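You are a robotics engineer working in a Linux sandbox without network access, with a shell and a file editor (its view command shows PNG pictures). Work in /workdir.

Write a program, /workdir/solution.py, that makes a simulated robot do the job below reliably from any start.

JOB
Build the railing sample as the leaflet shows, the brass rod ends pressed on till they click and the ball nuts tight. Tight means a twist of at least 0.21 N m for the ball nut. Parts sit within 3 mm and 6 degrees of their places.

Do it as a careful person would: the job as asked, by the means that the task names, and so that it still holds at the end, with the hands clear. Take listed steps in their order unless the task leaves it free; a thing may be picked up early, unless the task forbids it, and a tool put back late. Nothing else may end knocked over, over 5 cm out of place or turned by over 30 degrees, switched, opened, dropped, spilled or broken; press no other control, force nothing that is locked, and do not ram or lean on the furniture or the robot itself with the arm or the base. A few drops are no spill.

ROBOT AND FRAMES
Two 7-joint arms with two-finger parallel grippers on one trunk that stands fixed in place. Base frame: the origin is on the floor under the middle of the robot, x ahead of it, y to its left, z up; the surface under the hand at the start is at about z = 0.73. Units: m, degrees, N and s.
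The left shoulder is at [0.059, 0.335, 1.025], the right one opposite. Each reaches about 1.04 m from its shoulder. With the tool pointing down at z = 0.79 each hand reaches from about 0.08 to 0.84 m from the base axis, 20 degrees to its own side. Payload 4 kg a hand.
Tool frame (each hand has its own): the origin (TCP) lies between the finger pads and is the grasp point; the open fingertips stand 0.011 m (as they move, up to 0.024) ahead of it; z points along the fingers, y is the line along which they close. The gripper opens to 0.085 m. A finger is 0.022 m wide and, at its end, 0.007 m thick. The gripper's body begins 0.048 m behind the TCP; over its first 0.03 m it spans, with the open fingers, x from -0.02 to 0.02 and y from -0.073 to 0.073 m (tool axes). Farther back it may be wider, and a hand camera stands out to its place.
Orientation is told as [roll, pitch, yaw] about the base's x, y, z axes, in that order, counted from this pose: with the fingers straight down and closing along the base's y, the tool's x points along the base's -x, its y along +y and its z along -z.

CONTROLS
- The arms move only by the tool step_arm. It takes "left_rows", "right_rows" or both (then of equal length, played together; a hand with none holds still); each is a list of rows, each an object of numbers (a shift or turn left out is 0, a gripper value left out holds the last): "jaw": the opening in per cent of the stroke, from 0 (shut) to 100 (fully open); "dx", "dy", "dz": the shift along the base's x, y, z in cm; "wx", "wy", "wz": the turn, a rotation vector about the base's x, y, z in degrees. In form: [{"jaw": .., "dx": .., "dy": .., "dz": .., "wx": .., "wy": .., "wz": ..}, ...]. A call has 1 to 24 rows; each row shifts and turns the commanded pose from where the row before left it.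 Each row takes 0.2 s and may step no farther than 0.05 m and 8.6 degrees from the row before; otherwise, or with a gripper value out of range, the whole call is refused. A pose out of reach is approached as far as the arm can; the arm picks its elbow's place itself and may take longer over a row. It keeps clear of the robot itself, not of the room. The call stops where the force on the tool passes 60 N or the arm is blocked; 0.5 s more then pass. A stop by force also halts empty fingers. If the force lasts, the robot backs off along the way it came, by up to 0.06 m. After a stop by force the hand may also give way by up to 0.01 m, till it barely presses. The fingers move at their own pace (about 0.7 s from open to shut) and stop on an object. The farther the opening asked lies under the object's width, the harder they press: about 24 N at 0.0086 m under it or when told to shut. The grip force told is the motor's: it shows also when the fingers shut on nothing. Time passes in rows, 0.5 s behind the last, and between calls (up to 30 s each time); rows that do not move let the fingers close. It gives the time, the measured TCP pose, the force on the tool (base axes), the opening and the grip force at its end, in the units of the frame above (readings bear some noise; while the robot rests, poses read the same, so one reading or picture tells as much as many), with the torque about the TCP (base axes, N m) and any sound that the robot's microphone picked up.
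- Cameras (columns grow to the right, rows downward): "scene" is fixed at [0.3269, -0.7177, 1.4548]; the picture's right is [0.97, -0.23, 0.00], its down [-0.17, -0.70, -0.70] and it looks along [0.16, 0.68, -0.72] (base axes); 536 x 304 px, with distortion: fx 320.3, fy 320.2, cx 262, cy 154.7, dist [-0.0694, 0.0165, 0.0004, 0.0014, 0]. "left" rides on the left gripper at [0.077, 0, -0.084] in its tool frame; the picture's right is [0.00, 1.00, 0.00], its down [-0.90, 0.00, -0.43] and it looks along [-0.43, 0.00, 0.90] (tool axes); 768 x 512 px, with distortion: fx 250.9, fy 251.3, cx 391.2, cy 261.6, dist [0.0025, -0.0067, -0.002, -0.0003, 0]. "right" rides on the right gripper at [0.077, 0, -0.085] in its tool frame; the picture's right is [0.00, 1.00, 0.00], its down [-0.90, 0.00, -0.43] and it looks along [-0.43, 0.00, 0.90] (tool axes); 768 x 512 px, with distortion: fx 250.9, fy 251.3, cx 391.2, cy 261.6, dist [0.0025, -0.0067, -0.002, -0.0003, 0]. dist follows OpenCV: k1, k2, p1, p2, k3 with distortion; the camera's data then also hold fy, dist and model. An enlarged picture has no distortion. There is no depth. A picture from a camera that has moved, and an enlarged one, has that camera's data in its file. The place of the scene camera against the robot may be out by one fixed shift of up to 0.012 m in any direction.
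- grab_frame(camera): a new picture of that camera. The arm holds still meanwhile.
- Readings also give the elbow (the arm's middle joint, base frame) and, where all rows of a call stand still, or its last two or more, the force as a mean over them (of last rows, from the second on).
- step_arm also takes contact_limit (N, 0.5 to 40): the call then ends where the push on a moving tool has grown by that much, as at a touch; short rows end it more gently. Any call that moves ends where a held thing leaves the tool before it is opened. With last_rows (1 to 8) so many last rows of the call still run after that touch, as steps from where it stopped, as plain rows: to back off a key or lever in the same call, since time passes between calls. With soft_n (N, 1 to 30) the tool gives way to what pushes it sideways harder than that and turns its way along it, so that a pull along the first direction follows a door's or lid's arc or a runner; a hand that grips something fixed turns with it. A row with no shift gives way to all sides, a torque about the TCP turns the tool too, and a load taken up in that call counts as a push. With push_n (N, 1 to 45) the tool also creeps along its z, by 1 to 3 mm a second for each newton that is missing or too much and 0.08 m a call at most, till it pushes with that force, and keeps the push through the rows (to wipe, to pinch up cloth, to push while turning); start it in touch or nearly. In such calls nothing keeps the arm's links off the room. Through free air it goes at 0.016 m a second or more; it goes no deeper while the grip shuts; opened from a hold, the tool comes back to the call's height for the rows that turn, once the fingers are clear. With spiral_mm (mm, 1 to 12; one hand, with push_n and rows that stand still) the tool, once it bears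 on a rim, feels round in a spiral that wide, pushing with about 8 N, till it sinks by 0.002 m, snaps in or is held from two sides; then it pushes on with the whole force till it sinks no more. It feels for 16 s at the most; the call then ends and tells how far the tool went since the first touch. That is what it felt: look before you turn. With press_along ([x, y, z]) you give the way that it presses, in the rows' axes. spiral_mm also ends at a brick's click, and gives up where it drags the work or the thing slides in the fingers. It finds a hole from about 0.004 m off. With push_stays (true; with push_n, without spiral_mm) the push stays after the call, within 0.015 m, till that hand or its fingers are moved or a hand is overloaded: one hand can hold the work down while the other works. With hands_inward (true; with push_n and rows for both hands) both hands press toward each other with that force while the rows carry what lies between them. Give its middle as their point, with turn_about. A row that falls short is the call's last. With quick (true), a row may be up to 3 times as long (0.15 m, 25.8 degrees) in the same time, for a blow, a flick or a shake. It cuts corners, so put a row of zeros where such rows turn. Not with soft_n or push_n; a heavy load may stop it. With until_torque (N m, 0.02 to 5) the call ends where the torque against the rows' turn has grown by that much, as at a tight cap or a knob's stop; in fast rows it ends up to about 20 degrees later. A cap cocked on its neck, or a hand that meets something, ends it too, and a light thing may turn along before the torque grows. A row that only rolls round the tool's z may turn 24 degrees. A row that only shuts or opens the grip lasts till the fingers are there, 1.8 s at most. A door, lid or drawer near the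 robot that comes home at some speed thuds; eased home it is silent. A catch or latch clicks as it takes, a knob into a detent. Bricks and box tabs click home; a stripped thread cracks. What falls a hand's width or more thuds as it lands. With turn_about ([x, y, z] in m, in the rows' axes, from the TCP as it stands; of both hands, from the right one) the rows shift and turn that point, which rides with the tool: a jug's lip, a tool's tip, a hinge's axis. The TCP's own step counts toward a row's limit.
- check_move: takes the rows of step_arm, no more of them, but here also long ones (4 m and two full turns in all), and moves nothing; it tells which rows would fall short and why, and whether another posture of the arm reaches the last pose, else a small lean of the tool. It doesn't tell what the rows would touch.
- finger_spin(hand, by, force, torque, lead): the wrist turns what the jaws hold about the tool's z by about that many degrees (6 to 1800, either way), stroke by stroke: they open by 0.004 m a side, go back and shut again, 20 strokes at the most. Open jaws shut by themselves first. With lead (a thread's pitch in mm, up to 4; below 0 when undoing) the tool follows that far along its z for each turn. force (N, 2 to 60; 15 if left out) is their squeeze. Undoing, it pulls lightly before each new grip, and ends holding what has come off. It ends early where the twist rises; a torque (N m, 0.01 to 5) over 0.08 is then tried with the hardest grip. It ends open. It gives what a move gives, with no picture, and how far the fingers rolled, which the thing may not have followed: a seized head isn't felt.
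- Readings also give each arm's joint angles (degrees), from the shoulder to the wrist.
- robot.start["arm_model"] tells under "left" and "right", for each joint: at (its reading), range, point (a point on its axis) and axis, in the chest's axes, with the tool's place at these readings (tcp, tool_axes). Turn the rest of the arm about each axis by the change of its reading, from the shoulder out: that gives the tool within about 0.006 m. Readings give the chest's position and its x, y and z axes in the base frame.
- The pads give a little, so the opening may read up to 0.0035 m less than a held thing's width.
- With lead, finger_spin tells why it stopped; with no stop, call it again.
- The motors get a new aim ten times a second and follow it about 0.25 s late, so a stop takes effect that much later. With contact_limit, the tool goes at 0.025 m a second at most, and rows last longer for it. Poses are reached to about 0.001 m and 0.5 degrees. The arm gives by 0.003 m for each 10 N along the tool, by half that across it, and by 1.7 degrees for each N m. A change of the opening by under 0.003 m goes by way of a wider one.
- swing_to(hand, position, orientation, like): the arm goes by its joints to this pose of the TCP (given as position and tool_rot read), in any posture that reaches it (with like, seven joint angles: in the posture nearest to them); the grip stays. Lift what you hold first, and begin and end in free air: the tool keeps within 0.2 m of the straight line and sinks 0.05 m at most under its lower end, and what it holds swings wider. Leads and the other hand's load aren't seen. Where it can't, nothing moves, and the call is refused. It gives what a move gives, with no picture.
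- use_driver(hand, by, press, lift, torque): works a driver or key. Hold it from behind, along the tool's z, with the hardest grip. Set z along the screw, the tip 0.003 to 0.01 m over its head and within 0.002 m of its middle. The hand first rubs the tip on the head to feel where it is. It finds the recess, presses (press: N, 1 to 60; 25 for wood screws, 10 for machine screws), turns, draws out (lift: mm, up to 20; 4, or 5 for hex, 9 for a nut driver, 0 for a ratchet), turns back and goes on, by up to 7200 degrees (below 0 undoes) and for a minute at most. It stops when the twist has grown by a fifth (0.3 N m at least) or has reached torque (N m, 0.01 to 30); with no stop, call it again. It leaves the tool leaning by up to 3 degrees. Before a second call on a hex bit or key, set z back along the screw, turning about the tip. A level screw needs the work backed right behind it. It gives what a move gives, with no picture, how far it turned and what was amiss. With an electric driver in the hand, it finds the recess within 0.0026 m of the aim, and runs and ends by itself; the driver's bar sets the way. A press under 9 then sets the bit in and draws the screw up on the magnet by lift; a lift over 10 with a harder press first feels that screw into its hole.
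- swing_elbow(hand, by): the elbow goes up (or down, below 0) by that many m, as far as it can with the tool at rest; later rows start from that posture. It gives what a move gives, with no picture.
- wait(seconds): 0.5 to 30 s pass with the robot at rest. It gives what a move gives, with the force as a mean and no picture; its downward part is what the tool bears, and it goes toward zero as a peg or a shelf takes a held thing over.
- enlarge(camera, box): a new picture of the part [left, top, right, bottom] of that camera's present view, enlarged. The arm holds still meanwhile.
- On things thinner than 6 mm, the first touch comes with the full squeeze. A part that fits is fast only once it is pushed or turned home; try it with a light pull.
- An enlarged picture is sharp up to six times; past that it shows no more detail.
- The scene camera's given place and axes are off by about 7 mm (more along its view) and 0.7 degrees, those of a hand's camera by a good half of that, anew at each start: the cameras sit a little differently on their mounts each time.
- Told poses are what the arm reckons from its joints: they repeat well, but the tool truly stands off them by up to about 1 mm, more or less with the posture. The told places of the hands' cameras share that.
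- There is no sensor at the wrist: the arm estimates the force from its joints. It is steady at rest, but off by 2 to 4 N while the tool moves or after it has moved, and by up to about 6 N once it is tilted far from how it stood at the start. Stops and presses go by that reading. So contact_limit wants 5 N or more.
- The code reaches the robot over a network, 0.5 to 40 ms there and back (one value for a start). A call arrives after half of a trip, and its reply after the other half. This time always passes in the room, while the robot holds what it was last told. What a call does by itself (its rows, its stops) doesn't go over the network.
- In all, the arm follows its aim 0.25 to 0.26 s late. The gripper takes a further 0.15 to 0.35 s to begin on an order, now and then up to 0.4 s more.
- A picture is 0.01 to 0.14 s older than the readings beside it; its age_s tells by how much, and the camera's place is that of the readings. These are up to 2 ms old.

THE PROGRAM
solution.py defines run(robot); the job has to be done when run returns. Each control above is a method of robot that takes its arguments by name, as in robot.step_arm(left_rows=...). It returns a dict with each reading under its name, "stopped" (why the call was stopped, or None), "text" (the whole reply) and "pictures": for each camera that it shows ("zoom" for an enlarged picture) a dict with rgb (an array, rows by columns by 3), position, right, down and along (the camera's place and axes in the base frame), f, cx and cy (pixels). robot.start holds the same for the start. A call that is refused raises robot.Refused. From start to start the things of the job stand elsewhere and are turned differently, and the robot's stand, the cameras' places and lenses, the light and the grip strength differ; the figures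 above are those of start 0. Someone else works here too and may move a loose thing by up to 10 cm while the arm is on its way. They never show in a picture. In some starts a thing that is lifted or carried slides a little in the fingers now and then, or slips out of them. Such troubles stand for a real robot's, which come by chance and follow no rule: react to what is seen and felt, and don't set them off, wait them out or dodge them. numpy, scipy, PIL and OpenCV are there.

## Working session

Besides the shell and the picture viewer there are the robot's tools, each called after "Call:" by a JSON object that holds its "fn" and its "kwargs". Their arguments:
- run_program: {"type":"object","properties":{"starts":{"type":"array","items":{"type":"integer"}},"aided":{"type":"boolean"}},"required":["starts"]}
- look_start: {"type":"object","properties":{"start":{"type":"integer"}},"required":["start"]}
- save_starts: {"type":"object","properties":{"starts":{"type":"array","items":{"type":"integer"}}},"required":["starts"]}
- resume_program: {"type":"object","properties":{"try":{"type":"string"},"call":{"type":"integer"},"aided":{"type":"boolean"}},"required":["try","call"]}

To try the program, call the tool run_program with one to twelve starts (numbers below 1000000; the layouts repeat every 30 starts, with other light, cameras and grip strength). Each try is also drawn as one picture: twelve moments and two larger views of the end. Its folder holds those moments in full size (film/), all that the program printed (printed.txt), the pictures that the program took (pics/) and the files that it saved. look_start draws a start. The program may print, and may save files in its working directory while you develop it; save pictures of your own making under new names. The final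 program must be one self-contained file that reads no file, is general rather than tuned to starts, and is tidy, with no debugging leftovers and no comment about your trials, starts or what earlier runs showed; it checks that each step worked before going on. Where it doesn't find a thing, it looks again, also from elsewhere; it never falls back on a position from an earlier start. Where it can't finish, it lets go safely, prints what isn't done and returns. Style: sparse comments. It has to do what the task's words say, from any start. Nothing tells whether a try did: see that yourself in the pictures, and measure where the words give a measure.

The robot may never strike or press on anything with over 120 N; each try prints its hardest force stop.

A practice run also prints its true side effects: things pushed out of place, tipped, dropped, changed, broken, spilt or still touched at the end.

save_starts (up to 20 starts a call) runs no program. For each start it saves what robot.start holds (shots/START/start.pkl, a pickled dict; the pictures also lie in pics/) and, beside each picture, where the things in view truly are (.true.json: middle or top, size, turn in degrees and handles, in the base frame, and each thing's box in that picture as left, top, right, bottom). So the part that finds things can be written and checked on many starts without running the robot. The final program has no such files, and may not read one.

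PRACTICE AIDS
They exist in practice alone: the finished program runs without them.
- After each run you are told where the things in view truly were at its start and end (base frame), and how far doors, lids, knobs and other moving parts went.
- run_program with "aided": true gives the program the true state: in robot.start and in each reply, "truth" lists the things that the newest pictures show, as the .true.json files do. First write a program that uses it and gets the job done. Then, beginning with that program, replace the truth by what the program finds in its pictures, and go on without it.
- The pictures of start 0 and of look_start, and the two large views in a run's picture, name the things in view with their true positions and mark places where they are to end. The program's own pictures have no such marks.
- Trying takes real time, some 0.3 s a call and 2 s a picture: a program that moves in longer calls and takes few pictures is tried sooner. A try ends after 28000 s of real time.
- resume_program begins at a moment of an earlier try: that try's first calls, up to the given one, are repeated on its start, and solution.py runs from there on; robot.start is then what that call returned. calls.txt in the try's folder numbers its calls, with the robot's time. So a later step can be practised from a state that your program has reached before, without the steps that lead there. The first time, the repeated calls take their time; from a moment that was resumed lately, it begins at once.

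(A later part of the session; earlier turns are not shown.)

```bash
cd /workdir/dev && cat k_parts.py k_find.py
```

```text
def bore(z, radius, x):
    return loop(ring(radius, 0, 24)[:, [2, 0, 1]] + [x, 0, z])


TABLE, MAT, RAISED, PLATE = 0.730, 0.742, 0.750, 0.754
SPAN, HOLES, POST_TOP, STUD_TOP = 0.080, (0.055, 0.088, 0.121), 0.150, 0.202
ROD_LENGTH = 0.1995

SHAPES = {
    'plate': Shape(blocks=[prism(rect(36.8, 128.9, -1), rect(36.8, 128.9, 0))] +
                          [prism(rect(12.6, 12.6, 0, 0, y), rect(12.6, 12.6, 36, 0, y), rect(10.1, 10.1, 38.2, 0, y))
                           for y in (80, -80)],
                   marks=[loop(rect(8, 30, 1, -25))]),
    'mat': Shape(bodies=[np.vstack([rect(199.5, 429.7, z) for z in (-1, 0)])]),
    'leaflet': Shape(bodies=[[(x, y, z) for x, z in ((0, 0), (144, 260), (170, 0)) for y in (211, -211)]]),
    'rack': Shape(bodies=[np.vstack([rect(85, 5, z, 0, y) for z in (0, 12)]) for y in (65, -65)]),
    'block': Shape(bodies=[np.vstack([rect(11.8, 11.8, z) for z in (0, 12)])]),
    'post': Shape(bodies=[lathe((3.7, 150), (3.7, 201.2), (3, 202))],
                  blocks=[prism(rect(14.8, 14.8, 0), rect(14.8, 14.8, 150))],
                  marks=[bore(z, 5.4, x) for z in (55, 88, 121) for x in (14.8, -14.8)]),
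    'cover': Shape(bodies=[np.vstack([rect(26, 24, z) for z in (0, 8)] + [rect(24, 26, z) for z in (0, 8)]),
                           np.vstack([rect(21.5, 21.5, 8), rect(21.5, 21.5, 11.5), rect(18.5, 18.5, 14)])],
                   marks=[loop(rect(15.55, 15.55, 14))] * 2),
    'rod': Shape(bodies=[lathe((9, 0), (9, -2), (6.5, -4.3), (2.5, -5.4)), lathe((5, 0), (5, 188.7), (3.7, 190)),
                         lathe((3, 190), (3, 198.7), (2.3, 199.5))]),
    'end': Shape(bodies=[lathe((8.6, 0), (10, 1.2), (10, 15.6), (8, 19.8), (0.5, 21))]),
    'neck': Shape(bodies=[lathe((11.6, z), (12.55, z + 1.8), (12.9, z + 3.6), (12.55, z + 5.4), (11.6, z + 7.2))
                          for z in (0, 7.4)],
                  marks=[loop(ring(5.3, 14.6)), loop(ring(4.5, 13.9)), loop(ring(5.3, 0))]),
    'rail': Shape(blocks=[prism(rect(124.7, 19.9, 0), rect(124.7, 19.9, 19.7))],
                  marks=[loop(ring(5.3, z) + [x, 0, 0]) for x in (80, -80) for z in (0, 19.7)]),
    'washer': Shape(bodies=[lathe((18, 0), (18, 6.3), (16.3, 7.4)), lathe((13.5, 7.4), (13.5, 9.6))],
                    marks=[loop(ring(5.35, 9.6)), loop(ring(13.5, 9.6))]),
    'nut': Shape(bodies=[lathe(*[(17 * np.sin(a), 26.1 + 17 * np.cos(a)) for a in np.linspace(0.05, 2.6, 14)]),
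                         lathe((10, 0), (10, 9))]),
}
SLOTS = [pose([x, 0.1, 0.017], turn(X, 90)) for x in (-0.06, 0, 0.06)]
SHAPES['full rack'] = Shape(bodies=[body / MM for body in SHAPES['rack'].bodies] +
                                   [apply(slot, body) / MM for slot in SLOTS for body in SHAPES['rod'].bodies])
PAD_EDGE = [(6.05 + 4.8 * np.cos(a), 5.9 + 4.8 * np.sin(a)) for a in np.linspace(0, np.pi / 2, 6)] + [(10.85, -26.7)]
OPEN_PADS = Shape(bodies=[[(0.4 + side * x, finger * y, z) for x, z in PAD_EDGE for side in (1, -1) for y in (42.5, 49.15)]
                          for finger in (1, -1)])


def grid(*spans):
    """All points of a lattice; each span is (half width, step) or None."""
    axes = [np.arange(-(span[0] // span[1]), span[0] // span[1] + 1) * span[1] if span else [0.0] for span in spans]
    return np.array(np.meshgrid(*axes, indexing='ij')).reshape(len(spans), -1).T


CELL = 2 * MM
PARTS = {'post': 2, 'cover': 2, 'rod': 3, 'end': 3, 'neck': 2, 'rail': 1, 'washer': 2, 'nut': 2}
# Ways to rest on a level, the usual one first: a tilt about y, and the turn after which it looks the same from above.
RESTS = {'post': [(0, 90), (90, 180)], 'cover': [(0, 90)], 'rod': [(90, 360)], 'end': [(0, 0), (90, 180)],
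         'neck': [(0, 0), (90, 180)], 'rail': [(0, 180)], 'washer': [(0, 0)], 'nut': [(0, 0), (76, 360)],
         'full rack': [(0, 180)], 'block': [(0, 90)]}


class Thing:
    def __init__(self, kind, T, score=1.0):
        self.kind, self.shape, self.T, self.score = kind, SHAPES[kind], T, score
        self.grip = None

    @property
    def middle(self):
        return apply(self.T, self.shape.middle)

    @property
    def cloud(self):
        return np.vstack([apply(self.T, self.shape.cloud), self.middle])


def about(point, R):
    return pose(point, R) @ pose(-np.asarray(point))


def resting(shape, R, xy, level):
    """The pose with the middle over xy and the lowest point on the level."""
    return pose(np.r_[xy - (R @ shape.middle)[:2], level - (shape.vertices @ R[2]).min()], R)


def inside(mat, points):
    """How far within the mat's edge points lie."""
    return (SHAPES['mat'].high[:2] - np.abs((points[..., :2] - mat[:2, 3]) @ mat[:2, :2])).min(axis=-1)


def twins(kind, T, close=False):
    """Poses that are easily taken for this one."""
    if kind == 'post':
        ends = [T] if T[2, 2] > 0.7 else [T, T @ about([0, 0, POST_TOP / 2], turn(Y, 180))]
        return [U @ pose(R=turn(Z, angle)) for U in ends for angle in (0, 90)]
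    if kind == 'full rack':
        return [T, T @ pose(R=turn(Z, 180))]
    flips = kind == 'rod' or close and kind in ('cover', 'washer', 'end')
    return [T, T @ about(SHAPES[kind].middle, turn(Y, 180))] if flips else [T]


def colour_fits(views, kind, T):
    """From 0 to 1, how well the colour of its top suits the thing."""
    cloud = apply(T, SHAPES[kind].cloud)
    top = cloud[cloud[:, 2] >= np.percentile(cloud[:, 2], 75) - MM]
    colours = [sample(view.rgb, view.project(top[shown])) for view in views if (shown := view.shows(top)).any()]
    r, _, b = np.vstack(colours + [[90, 90, 90]]).astype(float).T
    warmth = b / (r + 1)
    if kind in ('neck', 'end'):
        return min(np.mean((warmth < 0.42)[b < 200]) / 0.2, 1)
    if kind == 'block':
        return min(np.mean((warmth > 0.35) & (warmth < 0.72)) / 0.5, 1)
    return min(np.mean((warmth > 0.68) | (r < 60)) / 0.5, 1)


def calibrate(views, fingers, tool, plate):
    """A camera's error of mounting and the plate's pose, from pictures of the plate and of the open fingers."""
    shape, shifts = SHAPES['plate'], grid((24, 1.5), (24, 1.5), None) * MM
    plate = shifted(plate, np.median([shifts[view.agreement(shape, plate, shifts, MM)[0].argmax()] for view in views], axis=0))
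    sigma = np.r_[4 * MM, 4 * MM, 7 * MM, [0.007] * 3, 5 * MM, 5 * MM, 0.5 * MM, 1e-3, 1e-3, 0.03]
    mount, far = np.eye(4), [(view, shape) for view in views]
    for sights, reaches in ((far, (8, 6, 5, 4, 3, 2, 1.5)), (far + [(fingers, OPEN_PADS)], (2.5, 2, 1.5, 1, 0.8))):
        for view, _ in sights:
            view.T = view.told @ mount

        def model(x):
            return [view.T @ inv(view.T @ nudge(x)) @ (tool if view is fingers else plate @ nudge(x[6:])) for view, _ in sights]

        x, quality = adjust(sights, model, sigma, np.multiply(reaches, MM))
        mount, plate = mount @ nudge(x), plate @ nudge(x[6:])
    for view in views:
        view.T = view.told @ mount
    return mount, plate, quality


def blank(mask, points):
    cv2.fillConvexPoly(mask, cv2.convexHull(points.round().astype(np.int32)), 0)


class Chart:
    """Pictures laid on a level of the bench, as seen from straight above."""

    def __init__(self, views, mat, low, high):
        self.views, self.mat, self.low = [copy(view) for view in views], mat, np.asarray(low)
        self.size = tuple(((high - self.low) / CELL).round().astype(int).tolist())
        self.places = self.low + np.dstack(np.meshgrid(*map(np.arange, self.size))) * CELL
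        self.free = np.ones(self.size[::-1], np.uint8)
        self.open = [np.pad(np.ones(view.size[::-1] - 6, np.float32), 3) for view in views]
        for view, mask in zip(views, self.open):
            for shape, T in view.blockers:
                for local in (apply(inv(view.T) @ T, solid) for solid in shape.solids):
                    if (local[:, 2] > 0.01).all():
                        blank(mask, view.pixels(local))

    def explain(self, thing):
        """Takes a thing that is known out of the search."""
        for view in self.views:
            view.blockers = view.blockers + [(thing.shape, thing.T)]
        for solid in thing.shape.solids:
            footprint = apply(thing.T, solid)[:, None, :2] + ring(4 * MM, 0, 8)[:, :2]
            blank(self.free, (footprint.reshape(-1, 2) - self.low) / CELL)

    def vacant(self, thing):
        u, v = np.clip((thing.middle[:2] - self.low) / CELL, 0, np.array(self.size) - 1).astype(int)
        return self.free[v, u]

    def edges(self, z):
        total, weight = 0.0, 0.6
        for view, mask in zip(self.views, self.open):
            H = inv(view.T)[:3] @ [[CELL, 0, self.low[0]], [0, CELL, self.low[1]], [0, 0, z], [0, 0, 1]]
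            H[:2] = view.f * H[:2] + np.outer(view.centre, H[2])
            shown, tone = (cv2.warpPerspective(image, H, self.size, flags=cv2.INTER_LINEAR | cv2.WARP_INVERSE_MAP)
                           for image in (mask, view.tone))
            total, weight = total + directions(tone, 10 * view.grain) * shown[..., None], weight + shown[..., None]
        field = total / weight * self.free[..., None]
        return field - cv2.blur(field, (11, 11))

    def guesses(self, shape, tilt, period, level, count):
        """The poses at which the outline from above best meets the edges."""
        T = resting(shape, tilt, np.zeros(2), level)
        points, tangents = shape.contour(apply(inv(T), [0, 0, level + 0.6]), 400)
        points, normals = apply(T, points), np.cross(tangents @ tilt.T, Z)
        half = int(np.linalg.norm(points[:, :2], axis=1).max() / CELL) + 2
        field = np.pad(self.edges(np.median(points[:, 2])), ((half, half), (half, half), (0, 0)))
        best, which = np.zeros(self.size[::-1], np.float32), np.zeros(self.size[::-1])
        for yaw in np.linspace(0, period, 1 + int(np.radians(period) * half / 2.2), endpoint=False):
            R, template = turn(Z, yaw)[:2].T, np.zeros((2 * half + 1, 2 * half + 1, 2), np.float32)
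            u, v = (half + points @ R / CELL).round().astype(int).T
            np.add.at(template, (v, u), pattern(normals @ R))
            score = cv2.matchTemplate(field, template, cv2.TM_CCORR)
            which[score > best], best = yaw, np.maximum(score, best)
        borne = inside(self.mat, self.places) * (1 if level > TABLE else -1) > -0.01
        peaks = (best == ndimage.maximum_filter(best, 9)) & (best > 0.05) & borne & (self.free > 0)
        order = np.argsort(-best[peaks])[:count]
        return [resting(shape, turn(Z, yaw) @ tilt, xy, level) for xy, yaw in zip(self.places[peaks][order], which[peaks][order])]

    def weigh(self, kind, T, slant):
        """Fits a guess to the pictures that show it and scores it."""
        shape = SHAPES[kind]
        views = [view for view in self.views if view.shows(apply(T, shape.corners)).any()]
        if not views:
            return Thing(kind, T, 0.0)
        T = seek(views, shape, [T], grid((4.5, 1.5), (4.5, 1.5), None) * MM, MM)
        things = []
        for T in twins(kind, T):
            T = fit(views, shape, T, pose(apply(T, shape.middle)), (2, 2, 0.1 + slant / 2, slant, slant, 3), (4, 2.5, 1.5))
            clutter = max(np.mean([view.clutter(shape, T) for view in views]), 0)
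            things.append(Thing(kind, T, (support(views, shape, T) - HW * clutter) * (1 + colour_fits(views, kind, T)) / 2))
        return max(things, key=lambda thing: thing.score)

    def search(self, wanted, known):
        """Finds so many things of each kind: first the plain ones, then the faint ones and those that rest oddly."""
        found = []
        for thing in known:
            self.explain(thing)
        for ways, enough in ((1, 0.62), (1, 0.44), (None, 0.4), (None, 0.2)):
            candidates = []
            for kind, count in wanted.items():
                missing = count - sum(thing.kind == kind for thing in found)
                levels = [RAISED] * (kind in ('rod', 'washer')) + [MAT, TABLE]
                for (tilt, period), level in list(product(RESTS[kind], levels))[:ways] if missing else ():
                    guesses = self.guesses(SHAPES[kind], turn(Y, tilt), period, level, missing + 4)
                    candidates += [self.weigh(kind, T, 0.1 if ways else 5) for T in guesses]
            for thing in sorted(candidates, key=lambda thing: -thing.score):
                if thing.score > enough and self.vacant(thing) and sum(other.kind == thing.kind for other in found) < wanted[thing.kind]:
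                    found.append(thing)
                    self.explain(thing)
                elif self.vacant(thing): self.left = getattr(self, 'left', []) + [thing]
        return found


def furnish(views, plate):
    """The mat's pose and the leaflet behind it."""
    shape = SHAPES['mat']
    mat = seek(views, shape, [plate @ pose([0, 0, MAT - PLATE], turn(Z, yaw)) for yaw in np.arange(-4, 4.1)],
               grid((80, 4), (80, 4), None) * MM, 3 * MM)
    mat = fit(views, shape, mat, mat, (5, 5, 0.1, 0.01, 0.01, 1), (6, 3))
    behind = [mat @ pose([shape.high[0] + 0.07, 0, TABLE - MAT + 2 * MM], turn(Z, yaw)) for yaw in range(-24, 25, 2)]
    leaflet = seek(views, SHAPES['leaflet'], behind, grid((68, 4), (140, 4), None) * MM, 3 * MM)
    return mat, Thing('leaflet', fit(views, SHAPES['leaflet'], leaflet, leaflet, (5, 8, 1, 0.2, 2, 2), (8, 5, 3, 2)))
```

```bash
cd /workdir/dev && cat k_arm.py && cat p14.py
```

```text
def fingertip(width):
    """How far the fingertips stand ahead of the TCP at this opening."""
    return np.sqrt(0.057 ** 2 - (width / 2 - 0.0063) ** 2) - 0.033


@lru_cache(maxsize=None)
def hand_shape(opening):
    w, tip = opening / 2, fingertip(opening * MM) / MM

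    def finger(half, *profile):
        return [np.array([[x, s * y, z] for x in (half, -half) for y, z in profile]) for s in (1, -1)]

    def box(x0, x1, hy, z0, z1):
        return np.vstack([rect((x1 - x0) / 2, hy, z, (x0 + x1) / 2) for z in (z0, z1)])

    return Shape(bodies=finger(11, (w, tip), (w + 7, tip), (w + 13.5, tip - 6), (w + 13.5, tip - 38), (w, tip - 38)) +
                 finger(18, (w + 2, tip - 38), (w + 14, tip - 30), (w + 30, tip - 46), (62 + w / 4, -65), (45, -100), (13, -100), (13, -55)) +
                 [box(-20, 20, 38, -48, -100), box(-52, -28, 15, -83, -120), box(64, 98, 13, -84, -117), box(30, 80, 45, -117, -170),
                  np.vstack([ring(r, z, 12) for r, z in ((33, -80), (39, -100), (48, -150), (48, -355))])])


def coordinates(T):
    """Position, tilt vector and yaw of a tool pose."""
    tilt = unit(np.cross(-Z, T[:3, 2])) * np.arccos(np.clip(-T[2, 2], -1, 1))
    flat = Rotation.from_rotvec(-tilt).as_matrix() @ T[:3, :3] @ DOWN
    return np.r_[T[:3, 3], tilt[:2], np.arctan2(flat[1, 0], flat[0, 0])]


def polyline(corners):
    """Tool poses one row apart through these coordinates."""
    c = [corners[0][None]]
    for a, b in zip(corners, corners[1:]):
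        steps = max(np.linalg.norm(b[:3] - a[:3]) / 0.04, np.linalg.norm(b[3:] - a[3:]) / np.radians(8))
        if steps > 1e-4:
            c.append(np.linspace(a, b, int(np.ceil(steps)) + 1)[1:])
    c = np.vstack(c)
    T = np.tile(np.eye(4), (len(c), 1, 1))
    T[:, :3, 3] = c[:, :3]
    T[:, :3, :3] = (Rotation.from_rotvec(c[:, 3:] * [1, 1, 0]) * Rotation.from_rotvec(c[:, 3:] * [0, 0, 1])).as_matrix() @ DOWN
    return T


def row(A, B, share=1.0):
    step = np.r_[100 * (B[:3, 3] - A[:3, 3]), np.degrees(rotvec(B[:3, :3] @ A[:3, :3].T))] * share
    return dict(zip(('dx', 'dy', 'dz', 'wx', 'wy', 'wz'), step.round(5).tolist()))


REST = {'dx': 0.0}
SWIVELS = np.radians([25, 10, 40, 55])
SIGHT = turn(Y, -13) @ Z


class Setback(Exception):
    pass


class Link:
    """The robot's controls and its newest readings."""

    def __init__(self, robot):
        self.robot, self.reading = robot, robot.start

    def call(self, control, **arguments):
        try:
            reply = getattr(self.robot, control)(**arguments)
        except self.robot.Refused as refusal:
            raise Setback(f'{control} was refused: {refusal}')
        if 'left_position' in reply:
            self.reading = reply
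        return reply


class Arm:
    def __init__(self, link, side):
        self.link, self.side = link, side
        self.chain = Chain(link.robot.start, side)
        self.first = View(link.robot.start['pictures'][side])
        self.camera = inv(self.T) @ self.first.told
        self.mount = np.eye(4)
        self.held = None

    def read(self, name):
        return np.array(self.link.reading[f'{self.side}_{name}'])

    @property
    def T(self):
        return pose(self.read('position'), Rotation.from_euler('xyz', self.read('tool_rot'), degrees=True).as_matrix() @ DOWN)

    @property
    def hand(self):
        return hand_shape(int(round(float(self.read('opening')) / MM)))

    def play(self, rows, **guards):
        for first in range(0, len(rows), 24):
            reply = self.link.call('step_arm', **{f'{self.side}_rows': rows[first:first + 24]}, **guards)
            if reply['stopped']:
                break
        return reply

    def line(self, T, step=0.04, rest=0, **guards):
        """Goes straight to a pose."""
        here = self.T
        count = max(np.linalg.norm(T[:3, 3] - here[:3, 3]) / step, np.linalg.norm(rotvec(T[:3, :3] @ here[:3, :3].T)) / np.radians(8))
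        count = int(count) + 1
        return self.play([row(here, T, 1 / count)] * count + [REST] * rest, **guards)

    def shift(self, d, **options):
        return self.line(shifted(self.T, d), **options)

    def miss(self, T):
        here = self.T
        return max(np.linalg.norm(T[:3, 3] - here[:3, 3]), 0.1 * np.linalg.norm(rotvec(T[:3, :3] @ here[:3, :3].T)))

    def settle(self, T, within=0.3 * MM):
        for _ in range(3):
            if self.miss(T) < within:
                return
            if self.line(T, rest=1)['stopped']:
                break
        if self.miss(T) > within + 2 * MM:
            raise Setback('the hand did not reach its place')

    def open(self, width):
        self.play([{'jaw': float(np.clip(width / 0.085 * 100, 0, 100))}, REST])

    def ease(self, poses):
        """The joints' room at each pose, for the best elbow swivel."""
        return self.chain.room(self.chain.inverse(np.asarray(poses), SWIVELS, np.ones(len(SWIVELS)))).max(axis=1)

    def clearance(self, poses, points):
        bodies = [(self.hand, poses)] + ([(self.held.shape, poses @ self.held.grip)] if self.held else [])
        return min(shape.clearance(Ts, points) for shape, Ts in bodies)

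    def home(self, yaw=0.0):
        return np.r_[self.chain.shoulder[:2] + [0.33, 0.03 * self.chain.outward], 1.14, 0, 0, yaw]

    def route(self, q, here, goals, points):
        """The shortest clear path that the joints can follow to one of the goals, each a pose and those that follow it."""
        start, options = coordinates(here), []
        for index, (first, *others) in enumerate(goals):
            end = coordinates(first)
            tail = [coordinates(T) for T in others]
            for c in tail:
                c[5] = end[5] + (c[5] - end[5] + np.pi) % (2 * np.pi) - np.pi
            spin = (end[5] - start[5]) % (2 * np.pi)
            for yaw in (spin, spin - 2 * np.pi):
                last, *rest = [c + np.eye(6)[5] * (start[5] + yaw - end[5]) for c in [end] + tail]
                beyond = polyline([last] + rest)[1:]
                for height in np.unique(np.maximum([0, 0.86, 0.93, 1.0, 1.07, 1.15], min(start[2], last[2]))):
                    a, b = (np.r_[c[:2], max(c[2], height), c[3:]] for c in (start, last))
                    upright = (a + b) / 2 * [1, 1, 1, 0, 0, 1]
                    for via in ([], [upright], [np.r_[self.home()[:2], upright[2:]]]):
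                        path = polyline([start, a] + via + [b, last])
                        options.append((index, len(path), np.vstack([path, beyond])))
        longest = max(len(path) for _, _, path in options)
        padded = np.array([path[np.minimum(np.arange(longest), len(path) - 1)] for _, _, path in options])
        room = self.chain.room(self.chain.follow(np.tile(q, (len(options), 1)), padded))
        least = (room - np.minimum(room[:, :1] - 5, 0)).min(axis=1)
        costs = np.array([count for _, count, _ in options]) + np.maximum(20 - room[:, -1], 0) + np.maximum(12 - least, 0)
        for k in np.argsort(costs):
            index, count, path = options[k]
            if least[k] > 3:
                tight = self.clearance(path[[0, count - 1]], points)
                if self.clearance(path[1:count], points) > min(tight - 2 * MM, 0.015):
                    return index, path[:count]
        return None

    def travel(self, goals, points):
        """Goes to the first pose of one of the goals and tells which."""
        found = self.route(np.radians(self.read('joint angles')), self.T, goals, points) or self.unwind(goals, points)
        index, path = found
        if len(path) > 1:
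            stopped = self.play([row(A, B) for A, B in zip(path, path[1:])] + [REST] * 2)['stopped']
            if stopped or self.miss(path[-1]) > 0.015:
                raise Setback(f'the {self.side} arm was held up on its way')
        return index

    def unwind(self, goals, points):
        """Swings high up into a fresh posture from which a goal can be reached."""
        for goal in goals:
            T = polyline([self.home(coordinates(goal[0])[5])])
            for q in self.chain.inverse(T, SWIVELS, np.ones(len(SWIVELS)))[0]:
                if self.chain.room(q) > 5 and self.route(q, T[0], [goal], points):
                    self.rise(points)
                    self.link.call('swing_to', hand=self.side, position=T[0, :3, 3].tolist(), like=np.degrees(q).tolist(),
                                   orientation=Rotation.from_matrix(T[0, :3, :3] @ DOWN).as_euler('xyz', degrees=True).tolist())
                    found = self.route(np.radians(self.read('joint angles')), self.T, goals, points)
                    if found:
                        return found
        raise Setback(f'the {self.side} arm finds no way')

    def rise(self, points):
        yaw = coordinates(self.T)[5]
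        goals = [polyline([self.home(yaw + change)]) for change in (0, 1, -1)]
        found = self.route(np.radians(self.read('joint angles')), self.T, goals, points)
        if found is None:
            self.shift([0, 0, max(1.14 - self.T[2, 3], 0)])
        elif len(found[1]) > 1:
            self.play([row(A, B) for A, B in zip(found[1], found[1][1:])])

    def photo(self, points, blockers=()):
        """An enlarged picture of these points from where the hand is."""
        size = self.first.size
        uv = np.clip(self.first.pixels(apply(inv(self.T @ self.camera), points)), 0, size)
        half = size * np.clip((np.ptp(uv, axis=0) / size).max(), 1 / 6, 1) / 2
        middle = np.clip((uv.min(axis=0) + uv.max(axis=0)) / 2, half, size - half)
        box = np.r_[middle - half, middle + half].round().astype(int).tolist()
        picture = self.link.call('enlarge', camera=self.side, box=box)['pictures']['zoom']
        return View(picture, self.mount, [(self.hand, self.T), *blockers])

    def viewpoints(self, point, distance, yaws):
        """Tool poses that show the point clear of the fingers, as upright as the reach allows."""
        inward = unit((self.chain.shoulder - point) * [1, 1, 0])
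        for slant in (0, 12, -12, 24, 36):
            turns = [turn(np.cross(Z, inward), slant) @ aim(yaw) for yaw in yaws]
            poses = np.array([pose(point - R @ (distance * SIGHT + self.camera[:3, 3]), R) for R in turns])
            easy = self.ease(poses) > 12
            if easy.any():
                return poses[easy]
        return []
import pickle, time, resource
def run(robot):
    link = Link(robot); arms = [Arm(link, 'left'), Arm(link, 'right')]
    best = None
    for A in arms:
        v = A.first; rgb = v.rgb.astype(float)
        red = (rgb[..., 0] > 1.7 * rgb[..., 1]) & (rgb[..., 0] > 1.6 * rgb[..., 2]) & (rgb[..., 0] > 60) & (rgb[..., 2] > 0.7 * rgb[..., 1])
        n, lab, st, cen = cv2.connectedComponentsWithStats(red.astype(np.uint8))
        g = grid((30, 2), (30, 2), None) * MM
        for i in range(1, n):
            if st[i, 4] < 30: continue
            p = v.on_level(cen[i], 0.754)[0] + [0.025, 0, 0]
            if not (0.2 < p[0] < 0.8 and abs(p[1]) < .5): continue
            s, sh = v.agreement(SHAPES['plate'], pose(p), g, 1.5 * MM)
            if best is None or s.max() * sh > best[0]: best = (s.max() * sh, p + g[s.argmax()])
    P = best[1]; log = []
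    ceiling = grid((0.3, 0.02), (0.7, 0.02), None) + [P[0], P[1], 0.95]
    ceiling = np.vstack([ceiling, grid((0.1, 0.02), (0.4, 0.02), None) + [P[0] + .38, P[1], 1.0]])
    def look(A, point, distance, yaws, pts, tag):
        vp = A.viewpoints(point, distance, yaws)
        if not len(vp): print('no view', tag); return
        try: A.travel([[T] for T in vp], ceiling)
        except Setback as e: print(tag, e); return
        v = A.photo(pts)
        log.append(dict(tag=tag, side=A.side, T=A.T, rgb=v.rgb, told=v.told, f=v.f, centre=v.centre, truth=link.robot.grab_frame(camera='scene')['truth'] if len(log) in (0, 9) else None, t=link.reading['t']))
    for A, B in (arms, arms[::-1]):
        sg = A.chain.outward
        B.travel([[pose([0.28, -sg * 0.56, 1.1], aim(-sg * y))] for y in (60, 90, 120)], ceiling)
        for k, (yaw, d) in enumerate([(0, .38), (90, .34), (180, .38), (270, .34)]):
            look(A, P, d, [sg * yaw], apply(pose(P), SHAPES['plate'].corners * 1.1), f'cal{k}')
        for k, dy in enumerate([0.05, 0.22, 0.39, 0.56] if sg > 0 else [-0.11, -0.28, -0.45, -0.62]):
            c = np.r_[P[:2] + [0.0, dy], MAT]
            look(A, c, 0.42, [sg * 90], rect(0.3, 0.19, MAT, c[0], c[1]), f'sur{k}')
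        v = A.photo(apply(A.T, rect(0.015, 0.06, 0.01)))
        log.append(dict(tag='fingers', side=A.side, T=A.T, rgb=v.rgb, told=v.told, f=v.f, centre=v.centre, truth=None, op=float(A.read('opening'))))
    pickle.dump(dict(P=P, log=log), open('log.pkl', 'wb'))
    print('cpu', round(time.process_time()), 'MB', resource.getrusage(0).ru_maxrss // 1024)
```

View /workdir/start0/pics/000_scene.png

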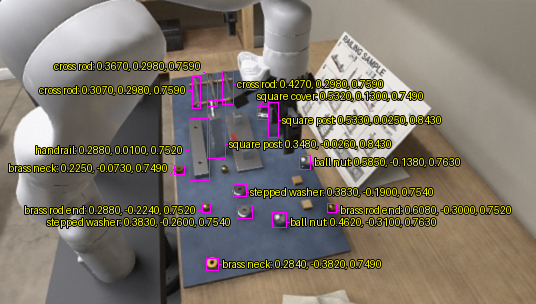

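```bash
cd /workdir/dev && cat probe3.py && for p in p10 p11 p12; do echo "#### $p"; cat $p.py; done; cat lib.py t_find.py; ls ../runs
```

```text
import pickle
from types import SimpleNamespace as NS
def brief(A, tag=''):
    r, h = A.link.reading, A.side
    print(tag, h[0], 't', r['t'], 'p', r[h + '_position'], 'rot', r[h + '_tool_rot'], 'F', r[h + '_wrist_force'], 'T', r[h + '_wrist_torque'], 'op', r[h + '_opening'], r[h + '_grasp_force'], [l[:150].replace('the force on the tool changed by as much as was asked; the commanded pose now lies on the row\'s line, as far along as the tool got','contact') for l in r['text'].split('\n') if not l.startswith(('left', 'right', 'chest', 't:', 'stops so'))])
def zoom(A, P, half, name):
    T = A.T; c = apply(T, [0.077, 0, -0.0845]); C = T[:3, :3] @ np.array([[0, 1, 0], [-.903, 0, -.43], [-.43, 0, .903]]).T
    v = C.T @ (np.array(P) - c)
    u = 250.9 * v[:2] / v[2] + [391.2, 261.6]; h = 250.9 * half / v[2]
    box = [int(u[0] - 1.5 * h), int(u[1] - h), int(u[0] + 1.5 * h), int(u[1] + h)]
    box = [max(box[0], 0), max(box[1], 0), min(box[2], 768), min(box[3], 512)]
    pic = A.link.robot.enlarge(camera=A.side, box=box)['pictures']['zoom']; pic['T'] = T; pic['side'] = A.side; pic['op'] = float(A.read('opening'))
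    pickle.dump(pic, open(name + '.pkl', 'wb')); cv2.imwrite(name + '.png', pic['rgb'][:, :, ::-1])
    return pic
def show(robot, *names, cam='scene'):
    r = robot.grab_frame(camera=cam)
    print('   TRUTH', [(t['name'][-4:], t['centre'], t['yaw'], t['tilt']) for t in r['truth'] if any(n in t['name'] for n in names)])
def up(T, z): return shifted(T, [0, 0, z])
P = np.array([0.5287, 0.060, 0.754])
PTS = np.vstack([apply(pose(P), SHAPES['plate'].cloud)] + [apply(pose(P + [0, y, 0]), SHAPES['post'].cloud) for y in (.08, -.08)] +
                [rect(0.3, 0.5, 0.775, 0.5)[0] - [x, y, 0] for x in np.arange(0, .6, .02) for y in np.arange(0, 1, .02)])
#### p10
def run(robot):
    link = Link(robot); L, R = Arm(link, 'left'), Arm(link, 'right')
    for x, z, err in ((0.5277, 0.809, [0, 0, 0]), (0.4677, 0.842, [0.0012, 0, 0]), (0.4077, 0.875, [0, 0, -0.0012])):
        Rm = aim(-90, 20)
        def at(p): return pose(np.array(p) + [0, -0.012, 0] - Rm @ [0, 0, 0.016], Rm)
        G = at([x, 0.4455, 0.759])
        if z > .81:
            L.travel([[up(G, .06), G]], PTS); L.open(0.03); L.settle(up(G, .012)); L.line(G, step=0.003, contact_limit=8)
            L.open(0); brief(L, 'grip'); L.shift([0, 0, 0.04], step=0.01)
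        else: L.shift([0, .012, 0])
        D = at(np.array([P[0], P[1] + 0.095, z]) + err)
        L.line(shifted(D, [0, 0.21, 0])); L.settle(shifted(D, [0, 0.21, 0])); zoom(L, L.T[:3, 3] - [0, .18, .016], 0.05, f'rodbefore{z}')
        for d in (0.155, 0.028):
            L.line(shifted(D, [0, d, 0]), step=0.005, contact_limit=10); brief(L, f'in {d}')
            if link.reading['stopped']: show(robot, 'cross', 'post'); zoom(L, [P[0], P[1] + .095, z], 0.06, 'stop'); return
        show(robot, 'cross', 'post')
        L.open(0.03); L.shift([0, 0.04, 0]); L.open(0); zoom(L, [P[0], P[1] + .11, z], 0.04, f'rodfree{z}')
        L.shift([0, -0.05, 0], step=0.005, contact_limit=10); brief(L, 'pushed'); L.shift([0, 0.03, 0]); show(robot, 'cross', 'post'); zoom(L, [P[0], P[1] + .095, z], 0.04, f'rodhome{z}')
#### p11
def run(robot):
    link = Link(robot); L, R = Arm(link, 'left'), Arm(link, 'right')
    for (x, y), z, err in (((0.365, -0.311), 0.842, [0, 0, 0]), ((0.69, -0.17), 0.809, [0.001, 0, 0.0005])):
        opts = []
        for yaw in range(-180, 180, 30):
            Rm = aim(yaw, 30)
            opts.append(pose(np.array([x, y, 0.743]) - Rm @ [0.011, 0, 0.0238] - turn(Z, yaw) @ [0.004, 0, 0], Rm))
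        e = R.ease(opts); G = opts[int(np.argmax(e))]; print(e.round())
        R.travel([[up(G, .07), G]], PTS); R.open(0.04); zoom(R, [x, y, .75], 0.03, f'pre{z}'); R.settle(up(G, .025)); R.line(G, step=0.004, contact_limit=8); R.open(0); brief(R, 'grip')
        grip = inv(R.T) @ pose([x, y, 0.742], turn(Z, np.degrees(coordinates(G)[5])))
        R.held = NS(shape=SHAPES['end'], grip=grip); R.shift([0, 0, .06])
        D = pose(np.array([P[0], P[1] - 0.095, z]) + err, np.array([[0, 0, -1], [1, 0, 0], [0, -1, 0]]).T) @ inv(grip)
        print(np.degrees(coordinates(D)[3:]))
        R.travel([[shifted(D, [0, -0.04, 0]), D]], PTS); R.settle(shifted(D, [0, -0.02, 0])); zoom(R, [P[0], P[1] - .11, z], 0.035, f'held{z}'); show(robot, 'rod')
        B = pose([P[0], P[1] + .095 + .0237, z + .0146], aim(-90, 20))
        L.line(shifted(B, [0, 0.01, 0])); L.settle(shifted(B, [0, 0.005, 0])); L.shift([0, -0.01, 0], step=0.002, contact_limit=6); brief(L, 'back')
        R.shift([0, 0.02, 0], step=0.002, contact_limit=7); brief(R, 'touch'); show(robot, 'rod', 'post'); zoom(R, [P[0], P[1] - .11, z], 0.035, f'touch{z}')
        for k in range(8):
            r = link.call('step_arm', left_rows=[{'dy': -0.1}, REST, REST], right_rows=[{'dy': 0.1}, REST, REST])
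            print(r['left_position'][1], r['right_position'][1], r['left_wrist_force'], r['right_wrist_force'], [l for l in r['text'].split('\n') if 'heard' in l])
            if 'click' in r['text'] or r['right_wrist_force'][1] < -38: break
        show(robot, 'rod', 'post'); zoom(R, [P[0], P[1] - .11, z], 0.035, f'on{z}')
        link.call('step_arm', left_rows=[{'dy': 0.1 * (k + 2)}, REST], right_rows=[{'dy': -0.1 * (k + 2)}, REST]); brief(R, 'eased')
        R.open(0.04); R.held = None; R.shift([0, -0.05, 0.02]); L.shift([0, 0.02, 0]); show(robot, 'rod', 'post'); zoom(R, [P[0], P[1] - .11, z], 0.035, f'left{z}')
#### p12
def run(robot):
    link = Link(robot); L, R = Arm(link, 'left'), Arm(link, 'right')
    parts = dict(n0=('neck', .608, -.025, .742, 0), n1=('neck', .664, .098, .742, 0), rail=('rail', .3578, .047, .742, 99), w0=('washer', .483, -.14, .75, 0), w1=('washer', .483, -.21, .75, 0),
                 b0=('nut', .663, -.056, .742, 0), b1=('nut', .695, .027, .742, 0))
    parts = {k: (v[0], pose(v[1:4], turn(Z, v[4]))) for k, v in parts.items()}
    base = PTS[PTS[:, 2] != 0.775]
    def pts(skip=None): return np.vstack([base] + [apply(T, SHAPES[k].cloud) for n, (k, T) in parts.items() if n != skip] + [np.c_[np.mgrid[.2:.8:.02, -.5:.5:.02].reshape(2, -1).T, np.full(1550, .735)][:1500]] if False else [base] + [apply(T, SHAPES[k].cloud) for n, (k, T) in parts.items() if n != skip])
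    def park(A): A.travel([[pose([0.3, A.chain.outward * 0.55, 1.08], aim(A.chain.outward * 90))]], PTS)
    park(L)
    for name, w, lift, dest, err in (('n0', .026, .001, [0, -.08, .150], [.001, 0]), ('n1', .026, .001, [0, .08, .150], [0, .0018]), ('rail', .04, .002, [0, 0, .1646], [.0008, 0]), ('w0', .036, .0, [0, -.08, .1846], [0, 0]),
                                     ('w1', .036, .0, [0, .08, .1846], [.0015, 0]), ('b0', .034, .014, [0, -.08, .1942], [0, 0])):
        kind, T = parts[name]; A = R
        yaws = [99, 279] if kind == 'rail' else range(0, 360, 30)
        Gs = [pose(T[:3, 3] + [0, 0, lift + fingertip(w)], aim(y)) for y in yaws]
        if name == 'n1': Gs = [pose(T[:3, 3] + [0, 0, lift] - aim(y, 15) @ [0.011, 0, fingertip(w)] - turn(Z, y) @ [.008, 0, 0], aim(y, 15)) for y in yaws]
        ok = [hand_shape(int(w * 1000 + 16)).clearance([G, up(G, .04)], pts(name)) > .006 and A.ease([G, up(G, .07)]).min() > 10 for G in Gs]
        Gs = [G for G, o in zip(Gs, ok) if o]; print(name, len(Gs))
        A.open(w + .016); G = Gs[A.travel([[up(G, .07), G] for G in Gs], pts())]
        A.settle(up(G, .03)); A.line(G, step=0.005, contact_limit=8); A.open(0); brief(A, 'grip')
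        grip = inv(A.T) @ T; A.held = NS(shape=SHAPES[kind], grip=grip); A.shift([0, 0, .06])
        Ds = [pose(P + dest + np.r_[err, 0], turn(Z, y)) @ inv(grip) for y in ([90, 270] if kind == 'rail' else range(0, 360, 45))]
        h = .2020 - dest[2]
        D = Ds[A.travel([[up(D, h + .02), D] for D in Ds], pts(name))]
        A.settle(up(D, h + .004)); zoom(A, P + [0, dest[1], .2], 0.04 if kind != 'rail' else .1, 'over' + name)
        A.line(up(D, -.003), step=0.004, contact_limit=8); brief(A, f'down, left {A.T[2, 3] - D[2, 3]:.4f}')
        if kind == 'nut':
            show(robot, 'nut', 'washer')
            for k in range(3):
                r = link.call('finger_spin', hand=A.side, by=1440, force=15, torque=0.3, lead=1.25); brief(A, 'spin'); print([l for l in r['text'].split('\n') if not l.startswith(('left', 'right', 'chest', 't:', 'stops so'))]); show(robot, 'nut')
                if r['stopped']: break
            zoom(A, P + [0, dest[1], .2], 0.04, 'on' + name)
            return
        if A.T[2, 3] - D[2, 3] > .003:
            A.play([REST] * 2, push_n=8, spiral_mm=3, press_along=[0, 0, -1]); brief(A, f'spiral, left {A.T[2, 3] - D[2, 3]:.4f}')
        A.open(w + .016); A.held = None; A.shift([0, 0, h + .03]); parts[name] = (kind, D @ grip)
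import sys, pickle, time, json
sys.path.insert(0,'/workdir/dev')
exec(open('/workdir/dev/dv.py').read())
for f in ('k_parts','k_find','k_arm'): exec(open(f'/workdir/dev/{f}.py').read())
def toview(e,mount=np.eye(4)):
    T=e['told']
    return View(dict(position=T[:3,3],right=T[:3,0],down=T[:3,1],along=T[:3,2],f=e['f'],cx=e['centre'][0],cy=e['centre'][1],rgb=e['rgb']),mount,[(hand_shape(85),e['T'])])
def load(s): return pickle.load(open(f'/workdir/runs/022_start{s}/log.pkl','rb'))
exec(open('/workdir/dev/lib.py').read())
cal=pickle.load(open('/workdir/dev/cal.pkl','rb'))
NAME={'post':'square post','rail':'handrail','rod':'cross rod','cover':'square cover','washer':'stepped washer','nut':'ball nut','neck':'brass neck','end':'brass rod end'}
WANT={k:n for k,n in PARTS.items() if k!='rod'}|{'full rack':1,'block':2}
def tell(t,truth,P):
    c,T=t.middle,t.T; tilt=np.degrees(np.arccos(np.clip(T[2,2],-1,1))); same=[u for u in truth if u['name']==NAME.get(t.kind)]
    if same:
        u=min(same,key=lambda u:np.linalg.norm(c-u['centre'])); e=np.linalg.norm(c-u['centre'])/MM
        yaw=(np.degrees(np.arctan2(T[1,0],T[0,0]))-u['yaw']+45)%(90 if t.kind=='cover' else 180)-45
        if e<20: return f"{t.score:.2f}"+(f"e{e:.0f}" if e>2.5 else '')+(f"t{tilt:.0f}/{u['tilt']}" if abs(tilt-u['tilt'])>3 or 5<tilt and t.kind!='rod' else '')+(f"y{yaw:.0f}" if t.kind in('post','cover','rail') and abs(yaw)>2 else '')
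    return f"{t.score:.2f}"+(f"@{c[0]-P[0,3]:.3f},{c[1]-P[1,3]:.3f}"+(f"t{tilt:.0f}" if tilt>5 else '') if same or 'rack' in t.kind else '')+(f'y{np.degrees(np.arctan2(T[1,0],T[0,0])):.0f}' if 'rack' in t.kind else '')
if __name__=='__main__':
  for s in map(int,sys.argv[1:]):
    d=load(s); truth=d['log'][9]['truth']; P=cal[s]['left'][1]; t0=time.process_time()
    V=[toview(e,cal[s][e['side']][0]) for e in d['log'] if e['tag'][:3]=='sur']
    mat,leaf=furnish(V,P)
    C=Chart(V,mat,mat[:2,3]-[0.22,0.68],mat[:2,3]+[0.38,0.68])
    F=C.search(WANT,[Thing('plate',P),leaf])
    print(s,f'{time.process_time()-t0:.0f}s',(mat[:2,3]-P[:2,3]).round(3),' | '.join(k+' '+' '.join(tell(t,truth,P) for t in F if t.kind==k)+' MISSING'*(sum(t.kind==k for t in F)<n) for k,n in (WANT).items()))
    rest=sorted([t for t in C.left if C.vacant(t)],key=lambda t:-t.score)[:3]
    print('      false:',' '.join(t.kind+' '+tell(t,truth,P) for t in rest))
002_start1
003_start0
004_start0
005_start0
006_start1
007_start1
008_start1
009_start1
010_start3
010_start4
010_start5
010_start9
011_start1
012_start1
013_start1
014_start1
015_start1
016_start1
017_start1
018_start1
019_start1
020_start1
021_start1
022_start0
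022_start1
022_start2
022_start3
022_start4
022_start5
022_start6
022_start7
022_start8
022_start9
```

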